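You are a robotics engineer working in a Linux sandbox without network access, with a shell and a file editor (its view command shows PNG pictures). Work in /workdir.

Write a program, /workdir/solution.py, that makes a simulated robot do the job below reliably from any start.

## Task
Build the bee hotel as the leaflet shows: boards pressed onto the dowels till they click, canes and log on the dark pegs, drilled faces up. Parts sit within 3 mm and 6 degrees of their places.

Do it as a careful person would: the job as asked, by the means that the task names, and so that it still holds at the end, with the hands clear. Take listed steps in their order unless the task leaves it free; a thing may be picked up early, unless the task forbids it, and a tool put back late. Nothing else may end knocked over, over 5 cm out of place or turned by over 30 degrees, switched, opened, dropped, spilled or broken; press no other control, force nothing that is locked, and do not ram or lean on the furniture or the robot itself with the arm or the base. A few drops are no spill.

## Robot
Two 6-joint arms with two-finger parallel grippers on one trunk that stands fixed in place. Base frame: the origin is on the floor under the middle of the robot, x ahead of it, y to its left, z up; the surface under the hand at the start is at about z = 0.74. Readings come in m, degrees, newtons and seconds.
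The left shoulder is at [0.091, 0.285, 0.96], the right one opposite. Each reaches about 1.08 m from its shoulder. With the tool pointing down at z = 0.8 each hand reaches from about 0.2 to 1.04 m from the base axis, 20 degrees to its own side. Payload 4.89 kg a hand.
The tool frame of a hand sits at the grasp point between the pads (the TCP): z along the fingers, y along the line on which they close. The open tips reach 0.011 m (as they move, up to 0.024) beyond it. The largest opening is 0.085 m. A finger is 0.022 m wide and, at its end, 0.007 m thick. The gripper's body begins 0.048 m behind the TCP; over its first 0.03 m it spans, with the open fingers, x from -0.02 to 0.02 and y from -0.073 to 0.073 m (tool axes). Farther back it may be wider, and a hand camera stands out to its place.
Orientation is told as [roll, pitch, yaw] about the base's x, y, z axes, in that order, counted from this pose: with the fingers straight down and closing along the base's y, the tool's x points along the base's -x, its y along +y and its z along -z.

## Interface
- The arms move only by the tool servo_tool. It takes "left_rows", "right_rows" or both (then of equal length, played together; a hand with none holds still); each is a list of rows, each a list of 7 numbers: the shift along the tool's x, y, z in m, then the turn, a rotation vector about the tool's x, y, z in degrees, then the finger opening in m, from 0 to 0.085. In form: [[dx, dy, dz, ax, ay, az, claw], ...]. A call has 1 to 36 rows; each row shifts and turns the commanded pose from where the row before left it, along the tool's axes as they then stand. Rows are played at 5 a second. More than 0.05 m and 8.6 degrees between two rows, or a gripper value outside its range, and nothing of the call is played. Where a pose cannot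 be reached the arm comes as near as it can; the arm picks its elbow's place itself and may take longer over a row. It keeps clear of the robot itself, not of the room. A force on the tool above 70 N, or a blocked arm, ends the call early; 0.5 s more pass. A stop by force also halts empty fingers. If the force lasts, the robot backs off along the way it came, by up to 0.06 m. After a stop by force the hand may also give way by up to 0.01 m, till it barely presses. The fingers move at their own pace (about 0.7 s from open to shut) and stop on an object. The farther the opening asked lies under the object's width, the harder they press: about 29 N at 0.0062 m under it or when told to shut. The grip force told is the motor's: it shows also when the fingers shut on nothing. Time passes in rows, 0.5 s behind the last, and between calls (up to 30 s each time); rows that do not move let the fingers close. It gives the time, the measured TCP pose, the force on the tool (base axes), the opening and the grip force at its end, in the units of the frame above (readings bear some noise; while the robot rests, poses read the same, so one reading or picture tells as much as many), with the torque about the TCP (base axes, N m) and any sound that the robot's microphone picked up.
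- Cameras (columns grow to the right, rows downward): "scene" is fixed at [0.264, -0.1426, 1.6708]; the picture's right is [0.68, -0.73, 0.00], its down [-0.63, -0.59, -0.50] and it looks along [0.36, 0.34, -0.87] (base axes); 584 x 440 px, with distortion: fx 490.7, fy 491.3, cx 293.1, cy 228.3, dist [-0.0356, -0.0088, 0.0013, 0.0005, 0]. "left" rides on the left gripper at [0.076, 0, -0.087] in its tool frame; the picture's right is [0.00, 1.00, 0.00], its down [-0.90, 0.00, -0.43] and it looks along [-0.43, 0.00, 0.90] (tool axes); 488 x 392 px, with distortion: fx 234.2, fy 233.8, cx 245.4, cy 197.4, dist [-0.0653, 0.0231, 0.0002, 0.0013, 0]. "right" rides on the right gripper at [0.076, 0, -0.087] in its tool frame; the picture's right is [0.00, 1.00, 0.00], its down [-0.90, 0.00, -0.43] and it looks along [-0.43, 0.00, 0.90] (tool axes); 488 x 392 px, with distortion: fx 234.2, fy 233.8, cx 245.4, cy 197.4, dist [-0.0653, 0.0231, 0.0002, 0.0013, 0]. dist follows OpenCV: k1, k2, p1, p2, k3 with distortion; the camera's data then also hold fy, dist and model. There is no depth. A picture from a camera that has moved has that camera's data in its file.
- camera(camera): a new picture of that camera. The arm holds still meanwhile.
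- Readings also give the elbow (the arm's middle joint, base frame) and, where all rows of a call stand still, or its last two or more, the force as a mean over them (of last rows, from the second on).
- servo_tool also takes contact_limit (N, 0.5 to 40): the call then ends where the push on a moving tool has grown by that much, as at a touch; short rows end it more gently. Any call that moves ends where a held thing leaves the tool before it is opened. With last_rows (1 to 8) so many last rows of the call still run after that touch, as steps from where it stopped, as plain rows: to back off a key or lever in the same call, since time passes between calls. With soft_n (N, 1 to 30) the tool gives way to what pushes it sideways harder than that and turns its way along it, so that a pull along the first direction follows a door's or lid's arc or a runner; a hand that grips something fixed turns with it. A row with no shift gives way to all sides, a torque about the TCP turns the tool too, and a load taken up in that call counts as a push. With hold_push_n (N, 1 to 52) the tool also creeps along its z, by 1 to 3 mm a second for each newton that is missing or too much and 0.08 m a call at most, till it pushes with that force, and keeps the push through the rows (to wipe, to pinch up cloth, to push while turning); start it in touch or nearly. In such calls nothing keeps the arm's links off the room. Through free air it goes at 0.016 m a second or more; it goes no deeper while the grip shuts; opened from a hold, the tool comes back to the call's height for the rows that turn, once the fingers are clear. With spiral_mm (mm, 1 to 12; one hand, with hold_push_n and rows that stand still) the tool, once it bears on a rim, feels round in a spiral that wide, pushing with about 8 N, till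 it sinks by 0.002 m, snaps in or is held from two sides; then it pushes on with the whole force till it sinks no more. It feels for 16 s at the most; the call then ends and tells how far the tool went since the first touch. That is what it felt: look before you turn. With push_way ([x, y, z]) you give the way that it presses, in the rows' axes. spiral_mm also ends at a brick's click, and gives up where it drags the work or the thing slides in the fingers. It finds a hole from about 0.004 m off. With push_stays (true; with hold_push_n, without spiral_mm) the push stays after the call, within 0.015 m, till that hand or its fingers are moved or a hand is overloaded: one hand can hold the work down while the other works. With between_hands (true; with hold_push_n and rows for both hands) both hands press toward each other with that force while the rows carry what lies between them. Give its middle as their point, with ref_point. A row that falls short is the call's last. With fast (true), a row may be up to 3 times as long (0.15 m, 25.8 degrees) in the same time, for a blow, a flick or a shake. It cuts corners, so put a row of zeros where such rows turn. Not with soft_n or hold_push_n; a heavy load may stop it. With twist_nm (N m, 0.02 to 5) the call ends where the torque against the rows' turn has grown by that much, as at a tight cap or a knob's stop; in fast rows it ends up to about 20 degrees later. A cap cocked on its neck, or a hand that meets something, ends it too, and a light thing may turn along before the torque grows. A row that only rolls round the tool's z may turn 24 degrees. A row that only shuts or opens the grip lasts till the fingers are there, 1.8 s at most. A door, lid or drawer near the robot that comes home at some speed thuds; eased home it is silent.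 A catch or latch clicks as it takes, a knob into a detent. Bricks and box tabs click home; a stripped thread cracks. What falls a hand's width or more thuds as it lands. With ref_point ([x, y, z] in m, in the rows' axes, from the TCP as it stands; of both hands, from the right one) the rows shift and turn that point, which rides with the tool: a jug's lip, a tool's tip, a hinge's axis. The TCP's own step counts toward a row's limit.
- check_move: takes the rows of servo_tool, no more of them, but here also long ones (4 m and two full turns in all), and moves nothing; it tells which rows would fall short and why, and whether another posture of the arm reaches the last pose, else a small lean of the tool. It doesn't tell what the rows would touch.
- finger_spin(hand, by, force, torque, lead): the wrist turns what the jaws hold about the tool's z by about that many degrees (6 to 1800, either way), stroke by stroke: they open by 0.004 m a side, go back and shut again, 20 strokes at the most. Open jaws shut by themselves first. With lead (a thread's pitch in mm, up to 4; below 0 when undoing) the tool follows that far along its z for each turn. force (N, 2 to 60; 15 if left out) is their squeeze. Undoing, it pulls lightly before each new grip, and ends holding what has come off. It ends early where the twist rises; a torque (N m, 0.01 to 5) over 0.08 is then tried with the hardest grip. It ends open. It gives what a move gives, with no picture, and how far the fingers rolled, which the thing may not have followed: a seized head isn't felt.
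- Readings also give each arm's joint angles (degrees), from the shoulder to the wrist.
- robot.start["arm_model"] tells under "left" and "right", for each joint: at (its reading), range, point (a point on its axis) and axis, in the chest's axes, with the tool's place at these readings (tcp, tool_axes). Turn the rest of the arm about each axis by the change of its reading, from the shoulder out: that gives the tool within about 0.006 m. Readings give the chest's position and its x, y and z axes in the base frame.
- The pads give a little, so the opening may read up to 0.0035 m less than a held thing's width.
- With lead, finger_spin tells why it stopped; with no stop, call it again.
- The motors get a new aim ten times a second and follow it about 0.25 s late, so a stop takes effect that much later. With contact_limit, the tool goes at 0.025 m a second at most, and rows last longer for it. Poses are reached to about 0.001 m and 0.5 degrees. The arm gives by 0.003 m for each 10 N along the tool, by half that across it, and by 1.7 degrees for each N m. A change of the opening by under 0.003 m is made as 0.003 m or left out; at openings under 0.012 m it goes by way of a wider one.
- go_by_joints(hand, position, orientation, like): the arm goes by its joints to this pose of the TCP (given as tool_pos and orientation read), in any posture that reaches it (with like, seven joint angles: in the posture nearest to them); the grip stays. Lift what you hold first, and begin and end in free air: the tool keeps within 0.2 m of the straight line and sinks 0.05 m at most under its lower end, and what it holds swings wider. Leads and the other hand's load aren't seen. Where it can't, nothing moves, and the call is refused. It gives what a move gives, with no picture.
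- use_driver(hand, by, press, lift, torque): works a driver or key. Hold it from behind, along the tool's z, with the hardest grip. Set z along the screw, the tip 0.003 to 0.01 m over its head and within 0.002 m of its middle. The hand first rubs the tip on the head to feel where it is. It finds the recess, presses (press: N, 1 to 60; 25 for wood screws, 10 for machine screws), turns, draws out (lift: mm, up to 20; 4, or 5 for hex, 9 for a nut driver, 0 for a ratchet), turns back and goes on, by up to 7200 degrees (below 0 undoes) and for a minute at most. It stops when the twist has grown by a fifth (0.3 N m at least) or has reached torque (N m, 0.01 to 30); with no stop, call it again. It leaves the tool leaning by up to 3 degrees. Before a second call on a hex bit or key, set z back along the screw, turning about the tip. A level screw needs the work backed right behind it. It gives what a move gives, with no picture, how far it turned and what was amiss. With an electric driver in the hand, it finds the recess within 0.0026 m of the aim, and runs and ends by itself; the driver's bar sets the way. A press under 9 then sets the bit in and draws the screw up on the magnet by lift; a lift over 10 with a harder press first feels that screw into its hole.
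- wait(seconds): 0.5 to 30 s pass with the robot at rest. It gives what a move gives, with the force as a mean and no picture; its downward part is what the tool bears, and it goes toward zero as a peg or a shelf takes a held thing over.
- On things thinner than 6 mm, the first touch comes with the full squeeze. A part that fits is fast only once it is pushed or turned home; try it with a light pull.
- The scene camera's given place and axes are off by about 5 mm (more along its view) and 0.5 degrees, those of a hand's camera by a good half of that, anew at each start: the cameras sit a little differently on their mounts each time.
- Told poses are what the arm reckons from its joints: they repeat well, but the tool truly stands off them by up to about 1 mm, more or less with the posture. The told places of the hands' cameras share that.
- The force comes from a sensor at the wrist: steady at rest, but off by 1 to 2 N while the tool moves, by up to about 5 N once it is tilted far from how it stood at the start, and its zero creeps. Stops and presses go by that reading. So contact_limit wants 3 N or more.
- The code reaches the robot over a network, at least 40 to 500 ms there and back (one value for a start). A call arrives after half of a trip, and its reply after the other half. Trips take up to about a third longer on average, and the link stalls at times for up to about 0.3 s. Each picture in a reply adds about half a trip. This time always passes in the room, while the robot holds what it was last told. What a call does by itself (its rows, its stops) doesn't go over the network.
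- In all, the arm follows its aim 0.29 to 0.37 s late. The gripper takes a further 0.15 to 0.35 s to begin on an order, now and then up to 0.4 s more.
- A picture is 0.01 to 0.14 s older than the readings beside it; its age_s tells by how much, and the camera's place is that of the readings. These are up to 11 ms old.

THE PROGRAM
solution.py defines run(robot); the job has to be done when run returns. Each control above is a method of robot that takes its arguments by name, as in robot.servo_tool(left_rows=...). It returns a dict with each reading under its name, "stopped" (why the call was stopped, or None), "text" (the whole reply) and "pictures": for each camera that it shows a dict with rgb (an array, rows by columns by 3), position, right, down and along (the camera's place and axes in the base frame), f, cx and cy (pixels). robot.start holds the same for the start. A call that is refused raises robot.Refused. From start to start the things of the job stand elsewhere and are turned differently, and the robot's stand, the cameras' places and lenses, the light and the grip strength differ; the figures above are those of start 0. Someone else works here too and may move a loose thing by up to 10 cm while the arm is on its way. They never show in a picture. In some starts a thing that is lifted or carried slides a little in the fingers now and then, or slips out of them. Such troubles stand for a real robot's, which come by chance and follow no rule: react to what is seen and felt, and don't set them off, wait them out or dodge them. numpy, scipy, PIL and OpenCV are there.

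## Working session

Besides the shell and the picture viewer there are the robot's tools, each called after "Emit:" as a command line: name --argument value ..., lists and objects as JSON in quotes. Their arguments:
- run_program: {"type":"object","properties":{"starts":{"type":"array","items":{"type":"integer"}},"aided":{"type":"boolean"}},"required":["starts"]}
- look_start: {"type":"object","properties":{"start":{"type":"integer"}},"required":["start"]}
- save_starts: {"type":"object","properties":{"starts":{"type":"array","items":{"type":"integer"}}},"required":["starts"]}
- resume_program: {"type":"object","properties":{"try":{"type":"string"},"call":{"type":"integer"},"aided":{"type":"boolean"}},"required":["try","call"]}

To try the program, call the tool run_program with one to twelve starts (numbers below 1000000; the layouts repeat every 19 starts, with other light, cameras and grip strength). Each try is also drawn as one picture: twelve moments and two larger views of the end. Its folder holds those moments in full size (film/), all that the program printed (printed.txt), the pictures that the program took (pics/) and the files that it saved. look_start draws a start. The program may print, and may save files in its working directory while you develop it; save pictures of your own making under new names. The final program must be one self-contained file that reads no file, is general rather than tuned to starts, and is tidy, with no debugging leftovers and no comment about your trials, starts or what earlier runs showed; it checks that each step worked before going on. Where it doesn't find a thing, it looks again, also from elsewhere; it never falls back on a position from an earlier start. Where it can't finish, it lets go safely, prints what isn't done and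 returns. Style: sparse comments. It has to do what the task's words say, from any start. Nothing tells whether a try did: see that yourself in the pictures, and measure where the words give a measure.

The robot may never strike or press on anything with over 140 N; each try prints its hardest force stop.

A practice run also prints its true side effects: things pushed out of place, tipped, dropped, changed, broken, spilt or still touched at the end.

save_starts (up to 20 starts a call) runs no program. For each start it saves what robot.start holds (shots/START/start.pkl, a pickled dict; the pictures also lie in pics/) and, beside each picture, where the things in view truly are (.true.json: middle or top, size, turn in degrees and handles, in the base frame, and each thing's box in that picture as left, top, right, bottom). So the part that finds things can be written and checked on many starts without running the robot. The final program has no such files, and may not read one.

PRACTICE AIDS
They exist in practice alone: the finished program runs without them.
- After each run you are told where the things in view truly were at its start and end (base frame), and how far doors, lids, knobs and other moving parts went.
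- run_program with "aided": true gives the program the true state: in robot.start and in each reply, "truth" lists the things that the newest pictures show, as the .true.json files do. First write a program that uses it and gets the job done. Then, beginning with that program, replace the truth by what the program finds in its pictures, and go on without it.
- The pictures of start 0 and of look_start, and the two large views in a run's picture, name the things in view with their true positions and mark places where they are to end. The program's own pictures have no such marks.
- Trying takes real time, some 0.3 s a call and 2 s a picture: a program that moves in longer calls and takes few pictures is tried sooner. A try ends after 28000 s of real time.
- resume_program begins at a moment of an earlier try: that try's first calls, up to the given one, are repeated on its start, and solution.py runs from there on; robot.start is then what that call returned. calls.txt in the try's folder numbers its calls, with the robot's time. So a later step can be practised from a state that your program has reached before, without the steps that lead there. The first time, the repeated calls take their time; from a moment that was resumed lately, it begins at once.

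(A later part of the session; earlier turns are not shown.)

Emit:
run_program --starts '[39,40,41,42,44,45,47,49,50,51,53,56]' --aided true

```text
start 39: the program crashed; ended at 373 s after 142 calls; force stops 0; side effects: none; picture: runs/033_start39/film.png
truly, at the start (base frame, m): back board middle [0.832, 0.268, 0.796], turned 4.0 degrees; cross board middle [0.615, 0.428, 0.783], turned -89.0 degrees; cross board middle [0.675, 0.43, 0.783], turned -89.0 degrees; cross board middle [0.735, 0.431, 0.783], turned -89.0 degrees; side board middle [0.704, 0.107, 0.783], turned -78.0 degrees; roof board middle [0.774, 0.595, 0.798], turned -128.0 degrees; side board middle [0.716, 0.048, 0.783], turned -78.0 degrees; roof board middle [0.826, 0.554, 0.798], turned -128.0 degrees; drilled block middle [0.921, 0.035, 0.782], turned 62.0 degrees; drilled block middle [0.644, -0.031, 0.782], turned -50.0 degrees; drilled log middle [0.669, 0.284, 0.782], turned -135.0 degrees; bamboo cane middle [0.732, -0.034, 0.794], turned -101.0 degrees; bamboo cane middle [0.723, -0.081, 0.794], turned -101.0 degrees; bamboo cane middle [0.713, -0.128, 0.794], turned -101.0 degrees; bamboo cane middle [0.779, -0.043, 0.794], turned -101.0 degrees; bamboo cane middle [0.77, -0.09, 0.794], turned -101.0 degrees
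truly, at the end (base frame, m): back board middle [0.832, 0.268, 0.796], turned 4.0 degrees; cross board middle [0.615, 0.428, 0.783], turned -89.0 degrees; cross board middle [0.675, 0.43, 0.783], turned -89.0 degrees; cross board middle [0.735, 0.431, 0.783], turned -89.0 degrees; side board middle [0.704, 0.107, 0.783], turned -78.0 degrees; roof board middle [0.703, 0.641, 0.746], turned -116.0 degrees; side board middle [0.716, 0.048, 0.783], turned -78.0 degrees; roof board middle [0.826, 0.554, 0.798], turned -128.0 degrees; drilled block middle [0.921, 0.035, 0.782], turned 62.0 degrees; drilled block middle [0.644, -0.031, 0.782], turned -50.0 degrees; drilled log middle [0.669, 0.284, 0.782], turned -135.0 degrees; bamboo cane middle [0.732, -0.034, 0.794], turned -101.0 degrees; bamboo cane middle [0.723, -0.081, 0.794], turned -101.0 degrees; bamboo cane middle [0.713, -0.128, 0.794], turned -101.0 degrees; bamboo cane middle [0.779, -0.043, 0.794], turned -101.0 degrees; bamboo cane middle [0.77, -0.09, 0.794], turned -101.0 degrees
part 1: let go on purpose
part 1: the left hand did not get where it should: stopped in row 26 (left hand): the arm was blocked (forearm on something outside); the commanded pose is now the measured one
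part 1: the left hand did not get where it should: stopped in row 27 (left hand): the arm was blocked (forearm on something outside); the commanded pose is now the measured one
part 1: the left hand did not get where it should: stopped in row 27 (left hand): the arm was blocked (forearm on something outside); the commanded pose is now the measured one
part 1: the left hand did not get where it should: stopped in row 3 (left hand): the arm was blocked; the commanded pose is now the measured one
part 1: the left hand did not get where it should: stopped in row 27 (left hand): the arm was blocked (forearm on something outside); the commanded pose is now the measured one
part 1: the left hand did not get where it should: stopped in row 27 (left hand): the arm was blocked (forearm on something outside); the commanded pose is now the measured one
part 1: the left hand did not get where it should: stopped in row 27 (left hand): the arm was blocked (forearm on something outside); the commanded pose is now the measured one
too many troubles

start 40: the program crashed; ended at 607 s after 299 calls; force stops 0; side effects: bh side1 is still touched; picture: runs/033_start40/film.png
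truly, at the start (base frame, m): back board middle [0.819, 0.183, 0.796], turned 102.0 degrees; cross board middle [0.699, 0.377, 0.783], turned -98.0 degrees; cross board middle [0.758, 0.369, 0.783], turned -98.0 degrees; cross board middle [0.818, 0.361, 0.783], turned -98.0 degrees; side board middle [0.73, 0.045, 0.783], turned -91.0 degrees; roof board middle [0.613, 0.543, 0.798], turned -88.0 degrees; side board middle [0.729, -0.015, 0.783], turned -91.0 degrees; roof board middle [0.679, 0.545, 0.798], turned -88.0 degrees; drilled block middle [0.622, 0.165, 0.782], turned -150.0 degrees; drilled block middle [0.815, -0.282, 0.782], turned 160.0 degrees; drilled log middle [0.628, -0.09, 0.782], turned 136.0 degrees; bamboo cane middle [0.695, -0.102, 0.794], turned -91.0 degrees; bamboo cane middle [0.694, -0.15, 0.794], turned -91.0 degrees; bamboo cane middle [0.693, -0.198, 0.794], turned -91.0 degrees; bamboo cane middle [0.743, -0.103, 0.794], turned -91.0 degrees; bamboo cane middle [0.742, -0.151, 0.794], turned -91.0 degrees
truly, at the end (base frame, m): back board middle [0.819, 0.183, 0.796], turned 101.0 degrees; cross board middle [0.699, 0.377, 0.783], turned -98.0 degrees; cross board middle [0.758, 0.369, 0.783], turned -98.0 degrees; cross board middle [0.818, 0.361, 0.783], turned -98.0 degrees; side board middle [0.732, 0.045, 0.783], turned -91.0 degrees; roof board middle [0.785, 0.135, 0.802], turned 147.0 degrees; side board middle [0.868, 0.135, 0.887], turned -79.0 degrees; roof board middle [0.679, 0.545, 0.798], turned -88.0 degrees; drilled block middle [0.622, 0.165, 0.782], turned -150.0 degrees; drilled block middle [0.815, -0.282, 0.782], turned 160.0 degrees; drilled log middle [0.628, -0.09, 0.782], turned 136.0 degrees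; bamboo cane middle [0.695, -0.102, 0.794], turned -91.0 degrees; bamboo cane middle [0.694, -0.15, 0.794], turned -91.0 degrees; bamboo cane middle [0.693, -0.198, 0.794], turned -91.0 degrees; bamboo cane middle [0.743, -0.103, 0.794], turned -91.0 degrees; bamboo cane middle [0.742, -0.151, 0.794], turned -91.0 degrees
part 1: let go on purpose
part 2: let go on purpose
part 2: the left hand met something on its way down
part 2: the left hand met something on its way down
part 2: the left hand met something on its way down
part 2: the left hand met something on its way down
part 2: the left hand met something on its way down
part 2: the left hand met something on its way down
too many troubles

start 41: the program crashed; ended at 620 s after 319 calls; force stops 0; side effects: bh roof0 on the floor; bh side0 is still touched; picture: runs/033_start41/film.png
truly, at the start (base frame, m): back board middle [0.689, 0.326, 0.796], turned 79.0 degrees; cross board middle [0.682, 0.498, 0.783], turned -95.0 degrees; cross board middle [0.742, 0.493, 0.783], turned -95.0 degrees; cross board middle [0.802, 0.488, 0.783], turned -95.0 degrees; side board middle [0.757, 0.168, 0.783], turned -97.0 degrees; roof board middle [0.79, 0.643, 0.798], turned -96.0 degrees; side board middle [0.75, 0.109, 0.783], turned -97.0 degrees; roof board middle [0.856, 0.636, 0.798], turned -96.0 degrees; drilled block middle [0.874, 0.285, 0.782], turned -167.0 degrees; drilled block middle [0.617, 0.094, 0.782], turned -103.0 degrees; drilled log middle [0.556, -0.047, 0.782], turned -127.0 degrees; bamboo cane middle [0.729, -0.028, 0.794], turned -97.0 degrees; bamboo cane middle [0.723, -0.075, 0.794], turned -97.0 degrees; bamboo cane middle [0.718, -0.123, 0.794], turned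 -97.0 degrees; bamboo cane middle [0.777, -0.033, 0.794], turned -97.0 degrees; bamboo cane middle [0.771, -0.081, 0.794], turned -97.0 degrees
truly, at the end (base frame, m): back board middle [0.689, 0.325, 0.796], turned 79.0 degrees; cross board middle [0.682, 0.498, 0.783], turned -95.0 degrees; cross board middle [0.742, 0.493, 0.783], turned -95.0 degrees; cross board middle [0.802, 0.488, 0.783], turned -95.0 degrees; side board middle [0.716, 0.262, 0.887], turned -102.0 degrees; side board middle [0.642, 0.188, 0.775], turned -99.0 degrees; roof board middle [0.639, 0.295, 0.802], turned 124.0 degrees; drilled block middle [0.874, 0.285, 0.782], turned -167.0 degrees; drilled block middle [0.617, 0.094, 0.782], turned -103.0 degrees; drilled log middle [0.556, -0.047, 0.782], turned -127.0 degrees; bamboo cane middle [0.729, -0.028, 0.794], turned -97.0 degrees; bamboo cane middle [0.723, -0.075, 0.794], turned -97.0 degrees; bamboo cane middle [0.718, -0.123, 0.794], turned -97.0 degrees; bamboo cane middle [0.777, -0.033, 0.794], turned -97.0 degrees; bamboo cane middle [0.771, -0.081, 0.794], turned -97.0 degrees; bamboo cane middle [0.765, -0.129, 0.794], turned -97.0 degrees
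part 1: let go on purpose
part 2: let go on purpose
part 2: the left hand met something on its way down
part 2: the left hand met something on its way down
part 2: the left hand met something on its way down
part 2: the left hand met something on its way down
part 2: the left hand met something on its way down
part 2: the left hand met something on its way down
too many troubles

start 42: the program crashed; ended at 905 s after 427 calls; force stops 0; side effects: bh side0 is still touched; picture: runs/033_start42/film.png
truly, at the start (base frame, m): back board middle [0.627, 0.146, 0.796], turned 150.0 degrees; cross board middle [0.785, 0.373, 0.783], turned -69.0 degrees; cross board middle [0.842, 0.395, 0.783], turned -69.0 degrees; cross board middle [0.898, 0.416, 0.783], turned -69.0 degrees; side board middle [0.811, 0.126, 0.783], turned -83.0 degrees; roof board middle [0.651, 0.569, 0.798], turned -76.0 degrees; side board middle [0.818, 0.067, 0.783], turned -83.0 degrees; roof board middle [0.715, 0.585, 0.798], turned -76.0 degrees; drilled block middle [0.583, -0.154, 0.782], turned 12.0 degrees; drilled block middle [0.808, -0.261, 0.782], turned 110.0 degrees; drilled log middle [1.015, -0.011, 0.782], turned 136.0 degrees; bamboo cane middle [0.68, -0.03, 0.794], turned -105.0 degrees; bamboo cane middle [0.668, -0.077, 0.794], turned -105.0 degrees; bamboo cane middle [0.655, -0.123, 0.794], turned -105.0 degrees; bamboo cane middle [0.726, -0.043, 0.794], turned -105.0 degrees; bamboo cane middle [0.714, -0.089, 0.794], turned -105.0 degrees
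truly, at the end (base frame, m): back board middle [0.627, 0.146, 0.796], turned 149.0 degrees; cross board middle [0.785, 0.373, 0.783], turned -69.0 degrees; cross board middle [0.842, 0.395, 0.783], turned -69.0 degrees; cross board middle [0.898, 0.416, 0.783], turned -69.0 degrees; side board middle [0.696, 0.15, 0.887], turned -31.0 degrees; roof board middle [0.64, 0.089, 0.802], turned -165.0 degrees; side board middle [0.614, -0.224, 0.775], turned -90.0 degrees; roof board middle [0.715, 0.585, 0.798], turned -76.0 degrees; drilled block middle [0.583, -0.154, 0.782], turned 12.0 degrees; drilled block middle [0.808, -0.261, 0.782], turned 110.0 degrees; drilled log middle [1.015, -0.011, 0.782], turned 136.0 degrees; bamboo cane middle [0.634, -0.082, 0.748], turned -18.0 degrees; bamboo cane middle [0.668, -0.077, 0.794], turned -105.0 degrees; bamboo cane middle [0.655, -0.123, 0.794], turned -105.0 degrees; bamboo cane middle [0.726, -0.043, 0.794], turned -105.0 degrees; bamboo cane middle [0.714, -0.089, 0.794], turned -105.0 degrees
part 1: let go on purpose
part 2: let go on purpose
part 2: the right hand did not get where it should: None
part 2: the left hand met something on its way down
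part 2: the left hand met something on its way down
part 2: the left hand met something on its way down
part 2: the left hand met something on its way down
part 2: the left hand met something on its way down
too many troubles

start 44: the program crashed; ended at 730 s after 383 calls; force stops 0; side effects: bh side1 is still touched; picture: runs/033_start44/film.png
truly, at the start (base frame, m): back board middle [0.614, 0.197, 0.796], turned -96.0 degrees; cross board middle [0.653, 0.421, 0.783], turned -82.0 degrees; cross board middle [0.712, 0.429, 0.783], turned -82.0 degrees; cross board middle [0.772, 0.438, 0.783], turned -82.0 degrees; side board middle [0.734, 0.061, 0.783], turned -91.0 degrees; roof board middle [0.648, 0.569, 0.798], turned -92.0 degrees; side board middle [0.734, 0.001, 0.783], turned -91.0 degrees; roof board middle [0.714, 0.567, 0.798], turned -92.0 degrees; drilled block middle [0.567, 0.025, 0.782], turned 93.0 degrees; drilled block middle [0.574, -0.172, 0.782], turned -105.0 degrees; drilled log middle [0.52, -0.095, 0.782], turned 55.0 degrees; bamboo cane middle [0.68, -0.094, 0.794], turned -109.0 degrees; bamboo cane middle [0.664, -0.139, 0.794], turned -109.0 degrees; bamboo cane middle [0.649, -0.185, 0.794], turned -109.0 degrees; bamboo cane middle [0.725, -0.109, 0.794], turned -109.0 degrees; bamboo cane middle [0.71, -0.155, 0.794], turned -109.0 degrees
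truly, at the end (base frame, m): back board middle [0.614, 0.196, 0.796], turned -96.0 degrees; cross board middle [0.653, 0.421, 0.783], turned -82.0 degrees; cross board middle [0.712, 0.429, 0.783], turned -82.0 degrees; cross board middle [0.772, 0.438, 0.783], turned -82.0 degrees; side board middle [0.735, 0.255, 0.775], turned -150.0 degrees; roof board middle [0.661, 0.231, 0.802], turned 129.0 degrees; side board middle [0.583, 0.257, 0.887], turned -97.0 degrees; roof board middle [0.714, 0.567, 0.798], turned -92.0 degrees; drilled block middle [0.567, 0.025, 0.782], turned 93.0 degrees; drilled block middle [0.574, -0.172, 0.782], turned -105.0 degrees; drilled log middle [0.52, -0.095, 0.782], turned 55.0 degrees; bamboo cane middle [0.68, -0.094, 0.794], turned -109.0 degrees; bamboo cane middle [0.664, -0.139, 0.794], turned -109.0 degrees; bamboo cane middle [0.649, -0.185, 0.794], turned -109.0 degrees; bamboo cane middle [0.725, -0.109, 0.794], turned -109.0 degrees; bamboo cane middle [0.71, -0.155, 0.794], turned -109.0 degrees
part 1: let go on purpose
part 2: let go on purpose
part 2: the left hand met something on its way down
part 2: the left hand met something on its way down
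part 2: the left hand met something on its way down
part 2: the left hand met something on its way down
part 2: the left hand met something on its way down
part 2: the left hand met something on its way down
too many troubles

start 45: the program crashed; ended at 676 s after 344 calls; force stops 0; side effects: bh side1 is still touched; picture: runs/033_start45/film.png
truly, at the start (base frame, m): back board middle [0.626, 0.206, 0.796], turned 0.0 degrees; cross board middle [0.673, 0.429, 0.783], turned -98.0 degrees; cross board middle [0.732, 0.42, 0.783], turned -98.0 degrees; cross board middle [0.791, 0.412, 0.783], turned -98.0 degrees; side board middle [0.829, 0.173, 0.783], turned -66.0 degrees; roof board middle [0.622, 0.575, 0.798], turned -63.0 degrees; side board middle [0.854, 0.118, 0.783], turned -66.0 degrees; roof board middle [0.68, 0.606, 0.798], turned -63.0 degrees; drilled block middle [0.583, -0.06, 0.782], turned -82.0 degrees; drilled block middle [0.556, 0.052, 0.782], turned -160.0 degrees; drilled log middle [0.715, -0.181, 0.782], turned 104.0 degrees; bamboo cane middle [0.718, -0.018, 0.794], turned -72.0 degrees; bamboo cane middle [0.733, -0.064, 0.794], turned -72.0 degrees; bamboo cane middle [0.747, -0.11, 0.794], turned -72.0 degrees; bamboo cane middle [0.764, -0.004, 0.794], turned -72.0 degrees; bamboo cane middle [0.778, -0.049, 0.794], turned -72.0 degrees
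truly, at the end (base frame, m): back board middle [0.626, 0.206, 0.796], turned 0.0 degrees; cross board middle [0.673, 0.429, 0.783], turned -98.0 degrees; cross board middle [0.732, 0.42, 0.783], turned -98.0 degrees; cross board middle [0.791, 0.412, 0.783], turned -98.0 degrees; side board middle [0.834, 0.175, 0.783], turned -66.0 degrees; roof board middle [0.601, 0.376, 0.79], turned 100.0 degrees; side board middle [0.57, 0.168, 0.887], turned 180.0 degrees; roof board middle [0.587, 0.248, 0.802], turned -135.0 degrees; drilled block middle [0.583, -0.06, 0.782], turned -82.0 degrees; drilled block middle [0.556, 0.052, 0.782], turned -160.0 degrees; drilled log middle [0.715, -0.181, 0.782], turned 104.0 degrees; bamboo cane middle [0.718, -0.018, 0.794], turned -72.0 degrees; bamboo cane middle [0.733, -0.064, 0.794], turned -72.0 degrees; bamboo cane middle [0.747, -0.11, 0.794], turned -72.0 degrees; bamboo cane middle [0.764, -0.004, 0.794], turned -72.0 degrees; bamboo cane middle [0.778, -0.049, 0.794], turned -72.0 degrees
part 1: let go on purpose
part 2: let go on purpose
part 2: the left hand met something on its way down
part 2: the left hand met something on its way down
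part 2: the side left the left hand
part 2: the left hand met something on its way down
part 2: the left hand met something on its way down
part 2: the left hand met something on its way down
too many troubles

start 47: the program crashed; ended at 663 s after 295 calls; force stops 0; side effects: bh side0 is still touched; picture: runs/033_start47/film.png
truly, at the start (base frame, m): back board middle [0.812, 0.305, 0.796], turned 112.0 degrees; cross board middle [0.637, 0.474, 0.783], turned -88.0 degrees; cross board middle [0.697, 0.476, 0.783], turned -88.0 degrees; cross board middle [0.757, 0.479, 0.783], turned -88.0 degrees; side board middle [0.784, 0.13, 0.783], turned -97.0 degrees; roof board middle [0.689, 0.629, 0.798], turned -64.0 degrees; side board middle [0.776, 0.07, 0.783], turned -97.0 degrees; roof board middle [0.749, 0.658, 0.798], turned -64.0 degrees; drilled block middle [0.598, 0.302, 0.782], turned -54.0 degrees; drilled block middle [0.916, -0.172, 0.782], turned -171.0 degrees; drilled log middle [0.593, -0.028, 0.782], turned -111.0 degrees; bamboo cane middle [0.78, 0.008, 0.794], turned -91.0 degrees; bamboo cane middle [0.78, -0.04, 0.794], turned -91.0 degrees; bamboo cane middle [0.779, -0.088, 0.794], turned -91.0 degrees; bamboo cane middle [0.828, 0.008, 0.794], turned -91.0 degrees; bamboo cane middle [0.828, -0.04, 0.794], turned -91.0 degrees
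truly, at the end (base frame, m): back board middle [0.812, 0.306, 0.796], turned 112.0 degrees; cross board middle [0.637, 0.474, 0.783], turned -88.0 degrees; cross board middle [0.697, 0.477, 0.783], turned -88.0 degrees; cross board middle [0.757, 0.479, 0.783], turned -88.0 degrees; side board middle [0.871, 0.267, 0.887], turned -68.0 degrees; roof board middle [0.788, 0.253, 0.802], turned 157.0 degrees; side board middle [0.776, 0.07, 0.783], turned -97.0 degrees; roof board middle [0.749, 0.658, 0.798], turned -64.0 degrees; drilled block middle [0.598, 0.302, 0.782], turned -54.0 degrees; drilled block middle [0.916, -0.172, 0.782], turned -171.0 degrees; drilled log middle [0.593, -0.028, 0.782], turned -111.0 degrees; bamboo cane middle [0.78, 0.008, 0.794], turned -91.0 degrees; bamboo cane middle [0.78, -0.04, 0.794], turned -91.0 degrees; bamboo cane middle [0.779, -0.088, 0.794], turned -91.0 degrees; bamboo cane middle [0.828, 0.008, 0.794], turned -91.0 degrees; bamboo cane middle [0.828, -0.04, 0.794], turned -91.0 degrees
part 1: let go on purpose
part 2: let go on purpose
part 2: the left hand met something on its way down
part 2: the left hand met something on its way down
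part 2: the left hand met something on its way down
part 2: the left hand met something on its way down
part 2: the left hand met something on its way down
part 2: the left hand met something on its way down
too many troubles

start 49: the program crashed; ended at 1421 s after 540 calls; force stops 0; side effects: bh side0 is still touched; picture: runs/033_start49/film.png
truly, at the start (base frame, m): back board middle [0.813, 0.237, 0.796], turned 82.0 degrees; cross board middle [0.66, 0.438, 0.783], turned -89.0 degrees; cross board middle [0.72, 0.439, 0.783], turned -89.0 degrees; cross board middle [0.78, 0.439, 0.783], turned -89.0 degrees; side board middle [0.964, 0.091, 0.783], turned -104.0 degrees; roof board middle [0.755, 0.574, 0.798], turned -93.0 degrees; side board middle [0.95, 0.033, 0.783], turned -104.0 degrees; roof board middle [0.821, 0.571, 0.798], turned -93.0 degrees; drilled block middle [0.66, 0.197, 0.782], turned -73.0 degrees; drilled block middle [0.747, 0.07, 0.782], turned -147.0 degrees; drilled log middle [0.661, -0.057, 0.782], turned 125.0 degrees; bamboo cane middle [0.779, -0.131, 0.794], turned -67.0 degrees; bamboo cane middle [0.798, -0.175, 0.794], turned -67.0 degrees; bamboo cane middle [0.817, -0.219, 0.794], turned -67.0 degrees; bamboo cane middle [0.823, -0.112, 0.794], turned -67.0 degrees; bamboo cane middle [0.843, -0.156, 0.794], turned -67.0 degrees
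truly, at the end (base frame, m): back board middle [0.813, 0.237, 0.796], turned 82.0 degrees; cross board middle [0.654, 0.438, 0.783], turned -90.0 degrees; cross board middle [0.714, 0.439, 0.783], turned -90.0 degrees; cross board middle [0.775, 0.436, 0.783], turned -90.0 degrees; side board middle [0.842, 0.175, 0.887], turned 82.0 degrees; roof board middle [0.885, 0.376, 0.79], turned -100.0 degrees; side board middle [0.95, 0.033, 0.783], turned -104.0 degrees; roof board middle [0.765, 0.204, 0.802], turned 127.0 degrees; drilled block middle [0.66, 0.197, 0.782], turned -73.0 degrees; drilled block middle [0.747, 0.07, 0.782], turned -147.0 degrees; drilled log middle [0.661, -0.057, 0.782], turned 125.0 degrees; bamboo cane middle [0.779, -0.131, 0.794], turned -67.0 degrees; bamboo cane middle [0.798, -0.175, 0.794], turned -67.0 degrees; bamboo cane middle [0.823, -0.112, 0.794], turned -67.0 degrees; bamboo cane middle [0.868, -0.093, 0.794], turned -67.0 degrees; board rack middle [0.957, 0.062, 0.753], turned -14.0 degrees
part 1: let go on purpose
part 1: the left hand met something on its way down
part 2: let go on purpose
part 2: the left hand did not get where it should: None
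part 2: the left hand met something on its way down
part 2: the left hand met something on its way down
part 2: the left hand met something on its way down
part 2: the left hand met something on its way down
too many troubles

start 50: the program crashed; ended at 628 s after 298 calls; force stops 0; side effects: bh side0 is still touched; picture: runs/033_start50/film.png
truly, at the start (base frame, m): back board middle [0.761, 0.197, 0.796], turned -117.0 degrees; cross board middle [0.824, 0.39, 0.783], turned -97.0 degrees; cross board middle [0.883, 0.383, 0.783], turned -97.0 degrees; cross board middle [0.943, 0.376, 0.783], turned -97.0 degrees; side board middle [0.905, 0.04, 0.783], turned -81.0 degrees; roof board middle [0.664, 0.438, 0.798], turned -119.0 degrees; side board middle [0.914, -0.019, 0.783], turned -81.0 degrees; roof board middle [0.722, 0.406, 0.798], turned -119.0 degrees; drilled block middle [0.682, -0.014, 0.782], turned 114.0 degrees; drilled block middle [0.805, 0.015, 0.782], turned -108.0 degrees; drilled log middle [0.672, -0.173, 0.782], turned -119.0 degrees; bamboo cane middle [0.796, -0.102, 0.794], turned -102.0 degrees; bamboo cane middle [0.786, -0.149, 0.794], turned -102.0 degrees; bamboo cane middle [0.777, -0.196, 0.794], turned -102.0 degrees; bamboo cane middle [0.843, -0.112, 0.794], turned -102.0 degrees; bamboo cane middle [0.833, -0.159, 0.794], turned -102.0 degrees
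truly, at the end (base frame, m): back board middle [0.762, 0.197, 0.796], turned -117.0 degrees; cross board middle [0.824, 0.39, 0.783], turned -97.0 degrees; cross board middle [0.883, 0.383, 0.783], turned -97.0 degrees; cross board middle [0.943, 0.376, 0.783], turned -97.0 degrees; side board middle [0.753, 0.266, 0.888], turned -116.0 degrees; roof board middle [0.817, 0.214, 0.802], turned 108.0 degrees; side board middle [0.914, -0.019, 0.783], turned -81.0 degrees; roof board middle [0.722, 0.406, 0.798], turned -119.0 degrees; drilled block middle [0.682, -0.014, 0.782], turned 114.0 degrees; drilled block middle [0.805, 0.015, 0.782], turned -108.0 degrees; drilled log middle [0.672, -0.173, 0.782], turned -119.0 degrees; bamboo cane middle [0.796, -0.102, 0.794], turned -102.0 degrees; bamboo cane middle [0.786, -0.149, 0.794], turned -102.0 degrees; bamboo cane middle [0.777, -0.196, 0.794], turned -102.0 degrees; bamboo cane middle [0.843, -0.112, 0.794], turned -102.0 degrees; bamboo cane middle [0.833, -0.159, 0.794], turned -102.0 degrees
part 1: let go on purpose
part 2: let go on purpose
part 2: the left hand met something on its way down
part 2: the left hand met something on its way down
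part 2: the left hand met something on its way down
part 2: the left hand met something on its way down
part 2: the left hand met something on its way down
part 2: the left hand met something on its way down
too many troubles

start 51: the program crashed; ended at 186 s after 81 calls; force stops 0; side effects: none; picture: runs/033_start51/film.png
truly, at the start (base frame, m): back board middle [0.667, 0.104, 0.796], turned -92.0 degrees; cross board middle [0.591, 0.255, 0.783], turned -88.0 degrees; cross board middle [0.651, 0.257, 0.783], turned -88.0 degrees; cross board middle [0.711, 0.259, 0.783], turned -88.0 degrees; side board middle [0.668, -0.075, 0.783], turned -109.0 degrees; roof board middle [0.755, 0.437, 0.798], turned -117.0 degrees; side board middle [0.649, -0.132, 0.783], turned -109.0 degrees; roof board middle [0.813, 0.407, 0.798], turned -117.0 degrees; drilled block middle [0.525, 0.145, 0.782], turned 77.0 degrees; drilled block middle [0.537, -0.226, 0.782], turned 72.0 degrees; drilled log middle [0.846, -0.203, 0.782], turned 148.0 degrees; bamboo cane middle [0.652, -0.207, 0.794], turned -88.0 degrees; bamboo cane middle [0.654, -0.255, 0.794], turned -88.0 degrees; bamboo cane middle [0.655, -0.303, 0.794], turned -88.0 degrees; bamboo cane middle [0.7, -0.206, 0.794], turned -88.0 degrees; bamboo cane middle [0.702, -0.254, 0.794], turned -88.0 degrees
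truly, at the end (base frame, m): back board middle [0.667, 0.104, 0.796], turned -92.0 degrees; cross board middle [0.591, 0.255, 0.783], turned -88.0 degrees; cross board middle [0.651, 0.257, 0.783], turned -88.0 degrees; cross board middle [0.711, 0.259, 0.783], turned -88.0 degrees; side board middle [0.668, -0.075, 0.783], turned -109.0 degrees; roof board middle [0.754, 0.435, 0.798], turned -117.0 degrees; side board middle [0.649, -0.132, 0.783], turned -109.0 degrees; roof board middle [0.813, 0.407, 0.798], turned -117.0 degrees; drilled block middle [0.537, -0.226, 0.782], turned 72.0 degrees; drilled log middle [0.846, -0.203, 0.782], turned 148.0 degrees; bamboo cane middle [0.652, -0.207, 0.794], turned -88.0 degrees; bamboo cane middle [0.654, -0.255, 0.794], turned -88.0 degrees; bamboo cane middle [0.655, -0.303, 0.794], turned -88.0 degrees; bamboo cane middle [0.7, -0.206, 0.794], turned -88.0 degrees; bamboo cane middle [0.702, -0.254, 0.794], turned -88.0 degrees; bamboo cane middle [0.703, -0.302, 0.794], turned -88.0 degrees
part 1: let go on purpose
part 1: the left hand did not get where it should: stopped in row 27 (left hand): the arm was blocked (forearm on something outside); the commanded pose is now the measured one
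part 1: the left hand did not get where it should: None
part 1: the left hand did not get where it should: stopped in row 2 (left hand): the arm was blocked (forearm on something outside); the commanded pose is now the measured one
part 1: the left hand did not get where it should: stopped in row 4 (left hand): the arm was blocked (forearm on something outside); the commanded pose is now the measured one
part 1: the left hand did not get where it should: stopped in row 4 (left hand): the arm was blocked (forearm on something outside); the commanded pose is now the measured one
part 1: the left hand did not get where it should: stopped in row 4 (left hand): the arm was blocked; the commanded pose is now the measured one
part 1: the left hand did not get where it should: stopped in row 4 (left hand): the arm was blocked; the commanded pose is now the measured one
too many troubles

start 53: the program crashed; ended at 915 s after 435 calls; force stops 0; side effects: bh side0 is still touched; picture: runs/033_start53/film.png
truly, at the start (base frame, m): back board middle [0.825, 0.219, 0.796], turned -172.0 degrees; cross board middle [0.626, 0.409, 0.783], turned -96.0 degrees; cross board middle [0.686, 0.403, 0.783], turned -96.0 degrees; cross board middle [0.745, 0.397, 0.783], turned -96.0 degrees; side board middle [0.877, 0.073, 0.783], turned -82.0 degrees; roof board middle [0.823, 0.57, 0.798], turned -125.0 degrees; side board middle [0.886, 0.013, 0.783], turned -82.0 degrees; roof board middle [0.877, 0.532, 0.798], turned -125.0 degrees; drilled block middle [0.653, 0.08, 0.782], turned -95.0 degrees; drilled block middle [0.653, 0.255, 0.782], turned -176.0 degrees; drilled log middle [0.642, -0.146, 0.782], turned 102.0 degrees; bamboo cane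 middle [0.758, -0.099, 0.794], turned -99.0 degrees; bamboo cane middle [0.751, -0.146, 0.794], turned -99.0 degrees; bamboo cane middle [0.743, -0.193, 0.794], turned -99.0 degrees; bamboo cane middle [0.806, -0.106, 0.794], turned -99.0 degrees; bamboo cane middle [0.798, -0.154, 0.794], turned -99.0 degrees
truly, at the end (base frame, m): back board middle [0.825, 0.217, 0.796], turned -173.0 degrees; cross board middle [0.626, 0.409, 0.783], turned -96.0 degrees; cross board middle [0.686, 0.403, 0.783], turned -96.0 degrees; cross board middle [0.745, 0.397, 0.783], turned -96.0 degrees; side board middle [0.877, 0.262, 0.887], turned -173.0 degrees; roof board middle [0.824, 0.571, 0.798], turned -125.0 degrees; side board middle [0.886, 0.014, 0.783], turned -82.0 degrees; roof board middle [0.869, 0.18, 0.802], turned -128.0 degrees; drilled block middle [0.653, 0.08, 0.782], turned -95.0 degrees; drilled block middle [0.653, 0.255, 0.782], turned -176.0 degrees; drilled log middle [0.642, -0.146, 0.782], turned 102.0 degrees; bamboo cane middle [0.758, -0.099, 0.794], turned -99.0 degrees; bamboo cane middle [0.751, -0.146, 0.794], turned -99.0 degrees; bamboo cane middle [0.743, -0.193, 0.794], turned -99.0 degrees; bamboo cane middle [0.806, -0.106, 0.794], turned -99.0 degrees; bamboo cane middle [0.798, -0.154, 0.794], turned -99.0 degrees
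part 1: let go on purpose
part 2: let go on purpose
part 2: the side left the left hand
part 2: the left hand met something on its way down
part 2: the left hand met something on its way down
part 2: the left hand did not get where it should: None
part 2: the left hand met something on its way down
part 2: the left hand met something on its way down
too many troubles

start 56: the program crashed; ended at 756 s after 352 calls; force stops 0; side effects: bh side1 is still touched; picture: runs/033_start56/film.png
truly, at the start (base frame, m): back board middle [0.646, 0.117, 0.796], turned 103.0 degrees; cross board middle [0.801, 0.32, 0.783], turned -75.0 degrees; cross board middle [0.859, 0.335, 0.783], turned -75.0 degrees; cross board middle [0.917, 0.351, 0.783], turned -75.0 degrees; side board middle [0.89, 0.011, 0.783], turned -118.0 degrees; roof board middle [0.64, 0.413, 0.798], turned -123.0 degrees; side board middle [0.862, -0.042, 0.783], turned -118.0 degrees; roof board middle [0.695, 0.377, 0.798], turned -123.0 degrees; drilled block middle [0.81, 0.207, 0.782], turned 157.0 degrees; drilled block middle [0.973, -0.312, 0.782], turned -130.0 degrees; drilled log middle [0.658, -0.146, 0.782], turned 116.0 degrees; bamboo cane middle [0.755, -0.122, 0.794], turned -92.0 degrees; bamboo cane middle [0.753, -0.17, 0.794], turned -92.0 degrees; bamboo cane middle [0.752, -0.218, 0.794], turned -92.0 degrees; bamboo cane middle [0.803, -0.124, 0.794], turned -92.0 degrees; bamboo cane middle [0.801, -0.172, 0.794], turned -92.0 degrees
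truly, at the end (base frame, m): back board middle [0.646, 0.117, 0.796], turned 103.0 degrees; cross board middle [0.801, 0.32, 0.783], turned -75.0 degrees; cross board middle [0.859, 0.335, 0.783], turned -75.0 degrees; cross board middle [0.917, 0.351, 0.783], turned -75.0 degrees; side board middle [0.89, 0.011, 0.783], turned -118.0 degrees; roof board middle [0.613, 0.069, 0.802], turned 148.0 degrees; side board middle [0.695, 0.069, 0.887], turned 102.0 degrees; roof board middle [0.695, 0.377, 0.798], turned -123.0 degrees; drilled block middle [0.81, 0.207, 0.782], turned 157.0 degrees; drilled block middle [0.973, -0.312, 0.782], turned -130.0 degrees; drilled log middle [0.658, -0.146, 0.782], turned 116.0 degrees; bamboo cane middle [0.755, -0.122, 0.794], turned -92.0 degrees; bamboo cane middle [0.753, -0.17, 0.794], turned -92.0 degrees; bamboo cane middle [0.752, -0.218, 0.794], turned -92.0 degrees; bamboo cane middle [0.803, -0.124, 0.794], turned -92.0 degrees; bamboo cane middle [0.801, -0.172, 0.794], turned -92.0 degrees
part 1: let go on purpose
part 2: let go on purpose
part 2: the left hand met something on its way down
part 2: the left hand met something on its way down
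part 2: the left hand met something on its way down
part 2: the left hand met something on its way down
part 2: the left hand met something on its way down
part 2: the left hand met something on its way down
too many troubles
```

```bash
cd /workdir; cat > lg.sh <<'EOF'
#!/bin/bash
# lg.sh run [from-step]
awk -v s="${2:-0}" '/^checkpoint/{on=($2>=s)} on' /workdir/runs/$1/log.txt | grep -vE '^(candidate|calibrate|stock|hotel|gripped|aligned|felt|load  )|> .*touch' | cut -c1-${3:-190}
EOF
chmod +x lg.sh; for s in 39 51 41; do echo "== $s"; ./lg.sh 033_start$s | head -42; done
```

```text
== 39
checkpoint 0 call 44 roof cpu 64
pick left roof [774.0 594.9 747.9 | -0.01 0.01 52.20] 1.0 [0.82 0.21 -0.55 | 0.00 0.02 -0.16]
grasp left roof [774.0 594.9 855.4 | -0.01 -0.01 52.20] 12 0.235
      > 119.8 left ['heard: thud, thud']
DROPPED roof [774.3 553.9 979.3 | -179.80 -0.20 -128.50]
TROUBLE let go on purpose
stray roof [657.9 662.9 745.8 | -89.99 -0.16 -116.35] 0.988 true [-0.4 -0.2  0.1] tilt 90
      > 169.1 left ['the left forearm leant on something, up to 70 N', 'hardest press of base, trunk or arm so far: 69 N', 'stops so far: 1', 'stopped in row 26 (left hand): the arm was bloc
TROUBLE the left hand did not get where it should: stopped in row 26 (left hand): the arm was blocked (forearm on something outside); the commanded pose is now the measured one
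      > 171.3 left ['the left forearm leant on something, up to 63 N', 'hardest press of base, trunk or arm so far: 69 N', 'stops so far: 2', 'stopped in row 7 (left hand): the arm was block
      > 173.2 left ['the left forearm leant on something, up to 14 N', 'hardest press of base, trunk or arm so far: 69 N', 'stops so far: 2']
      > 174.4 left ['hardest press of base, trunk or arm so far: 69 N', 'stops so far: 2']
      > 178.5 left ['hardest press of base, trunk or arm so far: 69 N', 'stops so far: 2']
      > 179.6 left ['hardest press of base, trunk or arm so far: 69 N', 'stops so far: 2']
      > 181.9 left ['hardest press of base, trunk or arm so far: 69 N', 'stops so far: 2']
      > 183.0 left ['hardest press of base, trunk or arm so far: 69 N', 'stops so far: 2']
      > 187.0 left ['hardest press of base, trunk or arm so far: 69 N', 'stops so far: 2']
      > 188.1 left ['hardest press of base, trunk or arm so far: 69 N', 'stops so far: 2']
stray roof [747.4 618.5 745.4 | -89.73 0.21 63.62] 0.993 true [ 0.4 -0.3 -0.2] tilt 90
      > 210.6 left ['the left forearm leant on something, up to 74 N', 'hardest press of base, trunk or arm so far: 73 N', 'stops so far: 3', 'stopped in row 27 (left hand): the arm was bloc
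TROUBLE the left hand did not get where it should: stopped in row 27 (left hand): the arm was blocked (forearm on something outside); the commanded pose is now the measured one
      > 212.8 left ['the left forearm leant on something, up to 72 N', 'hardest press of base, trunk or arm so far: 73 N', 'stops so far: 4', 'stopped in row 7 (left hand): the arm was block
      > 214.6 left ['the left forearm leant on something, up to 23 N', 'hardest press of base, trunk or arm so far: 73 N', 'stops so far: 4']
      > 215.7 left ['hardest press of base, trunk or arm so far: 73 N', 'stops so far: 4']
      > 219.8 left ['hardest press of base, trunk or arm so far: 73 N', 'stops so far: 4']
      > 220.9 left ['hardest press of base, trunk or arm so far: 73 N', 'stops so far: 4']
      > 223.4 left ['hardest press of base, trunk or arm so far: 73 N', 'stops so far: 4']
      > 224.5 left ['hardest press of base, trunk or arm so far: 73 N', 'stops so far: 4']
      > 228.2 left ['hardest press of base, trunk or arm so far: 73 N', 'stops so far: 4']
      > 229.4 left ['hardest press of base, trunk or arm so far: 73 N', 'stops so far: 4']
stray roof [747.6 618.5 745.4 | -90.00 0.07 63.61] 0.991 true [ 0.4 -0.6 -0. ] tilt 90
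      > 247.8 left ['the left forearm leant on something, up to 72 N', 'hardest press of base, trunk or arm so far: 73 N', 'stops so far: 5', 'stopped in row 27 (left hand): the arm was bloc
TROUBLE the left hand did not get where it should: stopped in row 27 (left hand): the arm was blocked (forearm on something outside); the commanded pose is now the measured one
      > 249.9 left ['the left forearm leant on something, up to 55 N', 'hardest press of base, trunk or arm so far: 73 N', 'stops so far: 5']
      > 251.1 left ['the left forearm leant on something, up to 58 N', 'hardest press of base, trunk or arm so far: 73 N', 'stops so far: 6', 'stopped in row 3 (left hand): the arm was block
TROUBLE the left hand did not get where it should: stopped in row 3 (left hand): the arm was blocked; the commanded pose is now the measured one
      > 252.6 left ['the left forearm leant on something, up to 53 N', 'hardest press of base, trunk or arm so far: 73 N', 'stops so far: 7', 'stopped in row 5 (left hand): the arm was block
      > 254.3 left ['the left forearm leant on something, up to 25 N', 'hardest press of base, trunk or arm so far: 73 N', 'stops so far: 7']
      > 255.4 left ['hardest press of base, trunk or arm so far: 73 N', 'stops so far: 7']
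      > 259.3 left ['hardest press of base, trunk or arm so far: 73 N', 'stops so far: 7']
      > 260.4 left ['hardest press of base, trunk or arm so far: 73 N', 'stops so far: 7']
      > 263.4 left ['hardest press of base, trunk or arm so far: 73 N', 'stops so far: 7']
== 51
checkpoint 0 call 44 roof cpu 62
pick left roof [754.9 437.5 747.9 | 0.03 0.02 62.85] 1.0 [0.21 0.15 -0.35 | -0.00 0.01 0.04]
grasp left roof [755.0 437.5 855.3 | 0.03 0.01 62.85] 12 0.421
      > 113.0 left ['heard: thud']
DROPPED roof [754.4 436.9 978.5 | -180.00 0.00 -117.40]
TROUBLE let go on purpose
stray roof [754.1 434.7 748.0 | -0.09 -0.15 62.82] 0.841 true [0.3 0.2 0. ] tilt 0
      > 161.9 left ['the left forearm leant on something, up to 74 N', 'hardest press of base, trunk or arm so far: 74 N', 'stops so far: 1', 'stopped in row 27 (left hand): the arm was bloc
TROUBLE the left hand did not get where it should: stopped in row 27 (left hand): the arm was blocked (forearm on something outside); the commanded pose is now the measured one
      > 164.0 left ['the left forearm leant on something, up to 64 N', 'hardest press of base, trunk or arm so far: 74 N', 'stops so far: 1']
      > 165.7 left ['the left forearm leant on something, up to 61 N', 'hardest press of base, trunk or arm so far: 74 N', 'stops so far: 1']
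TROUBLE the left hand did not get where it should: None
      > 167.7 left ['the left forearm leant on something, up to 56 N', 'hardest press of base, trunk or arm so far: 74 N', 'stops so far: 2', 'stopped in row 7 (left hand): the arm was block
      > 169.5 left ['the left forearm leant on something, up to 61 N', 'hardest press of base, trunk or arm so far: 74 N', 'stops so far: 3', 'stopped in row 2 (left hand): the arm was block
TROUBLE the left hand did not get where it should: stopped in row 2 (left hand): the arm was blocked (forearm on something outside); the commanded pose is now the measured one
      > 171.5 left ['hardest press of base, trunk or arm so far: 74 N', 'stops so far: 3']
      > 173.6 left ['the left forearm leant on something, up to 55 N', 'hardest press of base, trunk or arm so far: 74 N', 'stops so far: 4', 'stopped in row 4 (left hand): the arm was block
TROUBLE the left hand did not get where it should: stopped in row 4 (left hand): the arm was blocked (forearm on something outside); the commanded pose is now the measured one
      > 175.7 left ['hardest press of base, trunk or arm so far: 74 N', 'stops so far: 4']
      > 177.7 left ['the left forearm leant on something, up to 41 N', 'hardest press of base, trunk or arm so far: 74 N', 'stops so far: 5', 'stopped in row 4 (left hand): the arm was block
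TROUBLE the left hand did not get where it should: stopped in row 4 (left hand): the arm was blocked (forearm on something outside); the commanded pose is now the measured one
      > 179.8 left ['hardest press of base, trunk or arm so far: 74 N', 'stops so far: 5']
      > 181.8 left ['the left forearm leant on something, up to 29 N', 'hardest press of base, trunk or arm so far: 74 N', 'stops so far: 6', 'stopped in row 4 (left hand): the arm was block
TROUBLE the left hand did not get where it should: stopped in row 4 (left hand): the arm was blocked; the commanded pose is now the measured one
      > 183.9 left ['hardest press of base, trunk or arm so far: 74 N', 'stops so far: 6']
      > 186.0 left ['the left forearm leant on something, up to 35 N', 'hardest press of base, trunk or arm so far: 74 N', 'stops so far: 7', 'stopped in row 4 (left hand): the arm was block
TROUBLE the left hand did not get where it should: stopped in row 4 (left hand): the arm was blocked; the commanded pose is now the measured one
== 41
checkpoint 0 call 44 roof cpu 68
pick left roof [790.3 643.3 748.5 | -0.01 -0.00 83.78] 0.971 [0.56 0.26 -0.10 | -0.02 -0.01 0.18]
grasp left roof [790.3 643.3 855.6 | 0.01 0.00 83.78] 12 0.472
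      > 120.3 left ['heard: thud']
DROPPED roof [637.2 511.3 978.8 | 179.70 0.10 160.80]
TROUBLE let go on purpose
find_hotel [0.85, 0.32, 0.42, 0.31, 0.27, 0.85]
pick left roof [856.1 636.8 748.4 | 0.01 0.01 83.82] 0.995 [-0.18 1.06 -0.11 | -0.01 0.00 0.06]
grasp left roof [856.2 636.8 855.5 | 0.02 0.00 83.82] 12 0.495
load anew [-0.22 -0.57 0.24 | -0.26 -0.31 -0.17] 0.913 0.883 [-0.03 -0.22 0.12 | -0.09 -0.32 -0.06] true [-0.4 -0.5 -0.7] tilt 0
      > 274.1 left ['stopped in row 7 (left hand): the force on the tool changed by as much as was asked; the commanded pose now li']
      > 281.6 left ['stopped in row 7 (left hand): the force on the tool changed by as much as was asked; the commanded pose now li']
press touch 1.617
      > 283.5 left ['heard: snap']
pressed 28 0.117 1
seated [-0.57 -0.05 0.11 | -0.09 -0.10 0.33] 0.937 0.885 true [0.2 0.2 0. ] tilt 0
checkpoint 1 call 139 side cpu 147
pick left side [750.3 108.6 748.5 | -0.01 0.02 172.91] 1.0 [0.12 -0.21 0.11 | -0.00 0.01 -0.14]
grasp left side [764.2 106.9 814.4 | 0.01 -0.01 -7.09] 12 0.383
load anew [0.13 0.07 0.97 | 0.17 -0.15 -0.02] 0.96 0.934 [0.12 0.04 0.85 | 0.13 -0.13 -0.00] true [-0.3  0.4 -0.6] tilt 0
      > 307.8 left ['heard: thud']
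DROPPED side [668.7 222.5 937.1 | 180.00 -0.40 168.20]
TROUBLE let go on purpose
seated [-0.03 0.95 -0.05 | -1.91 -0.06 -0.06] 0.219 3.356 
seated [0.43 0.52 -0.35 | -0.70 -1.46 -0.26] 0.167 2.728 
seated [0.25 0.42 -0.01 | -1.65 1.21 0.23] 0.309 3.392 
examine side [642.1 187.7 740.0 | -0.00 0.00 171.33] 0.922 [-2.23  0.01] tilt 0.0 tint 0.846 True true [ 0.1 -0.3 -0. ] tilt 0
pick left side [759.5 167.8 748.6 | -0.00 0.02 172.76] 1.0 [-1.94 -0.03 0.07 | -0.00 0.01 -0.26]
grasp left side [773.4 166.0 814.5 | 0.00 -0.00 -7.24] 12 0.384
load anew [0.25 0.06 1.13 | 0.18 -0.49 -0.06] 0.889 0.84 [0.22 0.05 0.75 | 0.15 -0.32 -0.02] true [-0.5 -0.2 -0.8] tilt 0
      > 380.5 left ['stopped in row 4 (left hand): the force on the tool changed by as much as was asked; the commanded pose now li']
TROUBLE the left hand met something on its way down
set_down [600.0 420.0 740.0 | 0.00 0.00 60.00] [606.9 432.1 805.9 | -0.15 0.42 60.02]
load anew [-2.51 -0.24 1.74 | -0.23 3.38 -0.06] 0.917 0.572 [-0.52 0.00 2.06 | -0.02 0.56 -0.06] true [-0.6 -0.2  0.3] tilt 3
      > 398.4 left ['stopped in row 10 (left hand): the force on the tool changed by as much as was asked; the commanded pose now l']
pick left side [600.4 420.1 740.2 | -0.00 -0.00 60.27] 0.976 [0.17 0.02 0.16 | -0.00 -0.00 -0.04]
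grasp left side [607.3 432.2 806.0 | 0.00 0.00 60.27] 12 0.374
load anew [0.12 -0.13 1.18 | -0.04 -0.17 -0.08] 0.889 0.897 [0.11 -0.02 0.91 | 0.02 -0.13 -0.04] true [-0.8  0.1 -0. ] tilt 0
      > 428.8 left ['stopped in row 3 (left hand): the force on the tool changed by as much as was asked; the commanded pose now li']
TROUBLE the left hand met something on its way down
set_down [840.0 390.0 740.0 | 0.00 0.00 80.00] [842.3 403.6 804.6 | -0.02 0.23 80.04]
load anew [-1.07 -0.09 0.83 | -0.06 1.40 -0.03] 0.987 0.858 [-0.96 -0.02 0.85 | -0.01 0.62 -0.02] true [-0.3  0.7 -0.7] tilt 1
```

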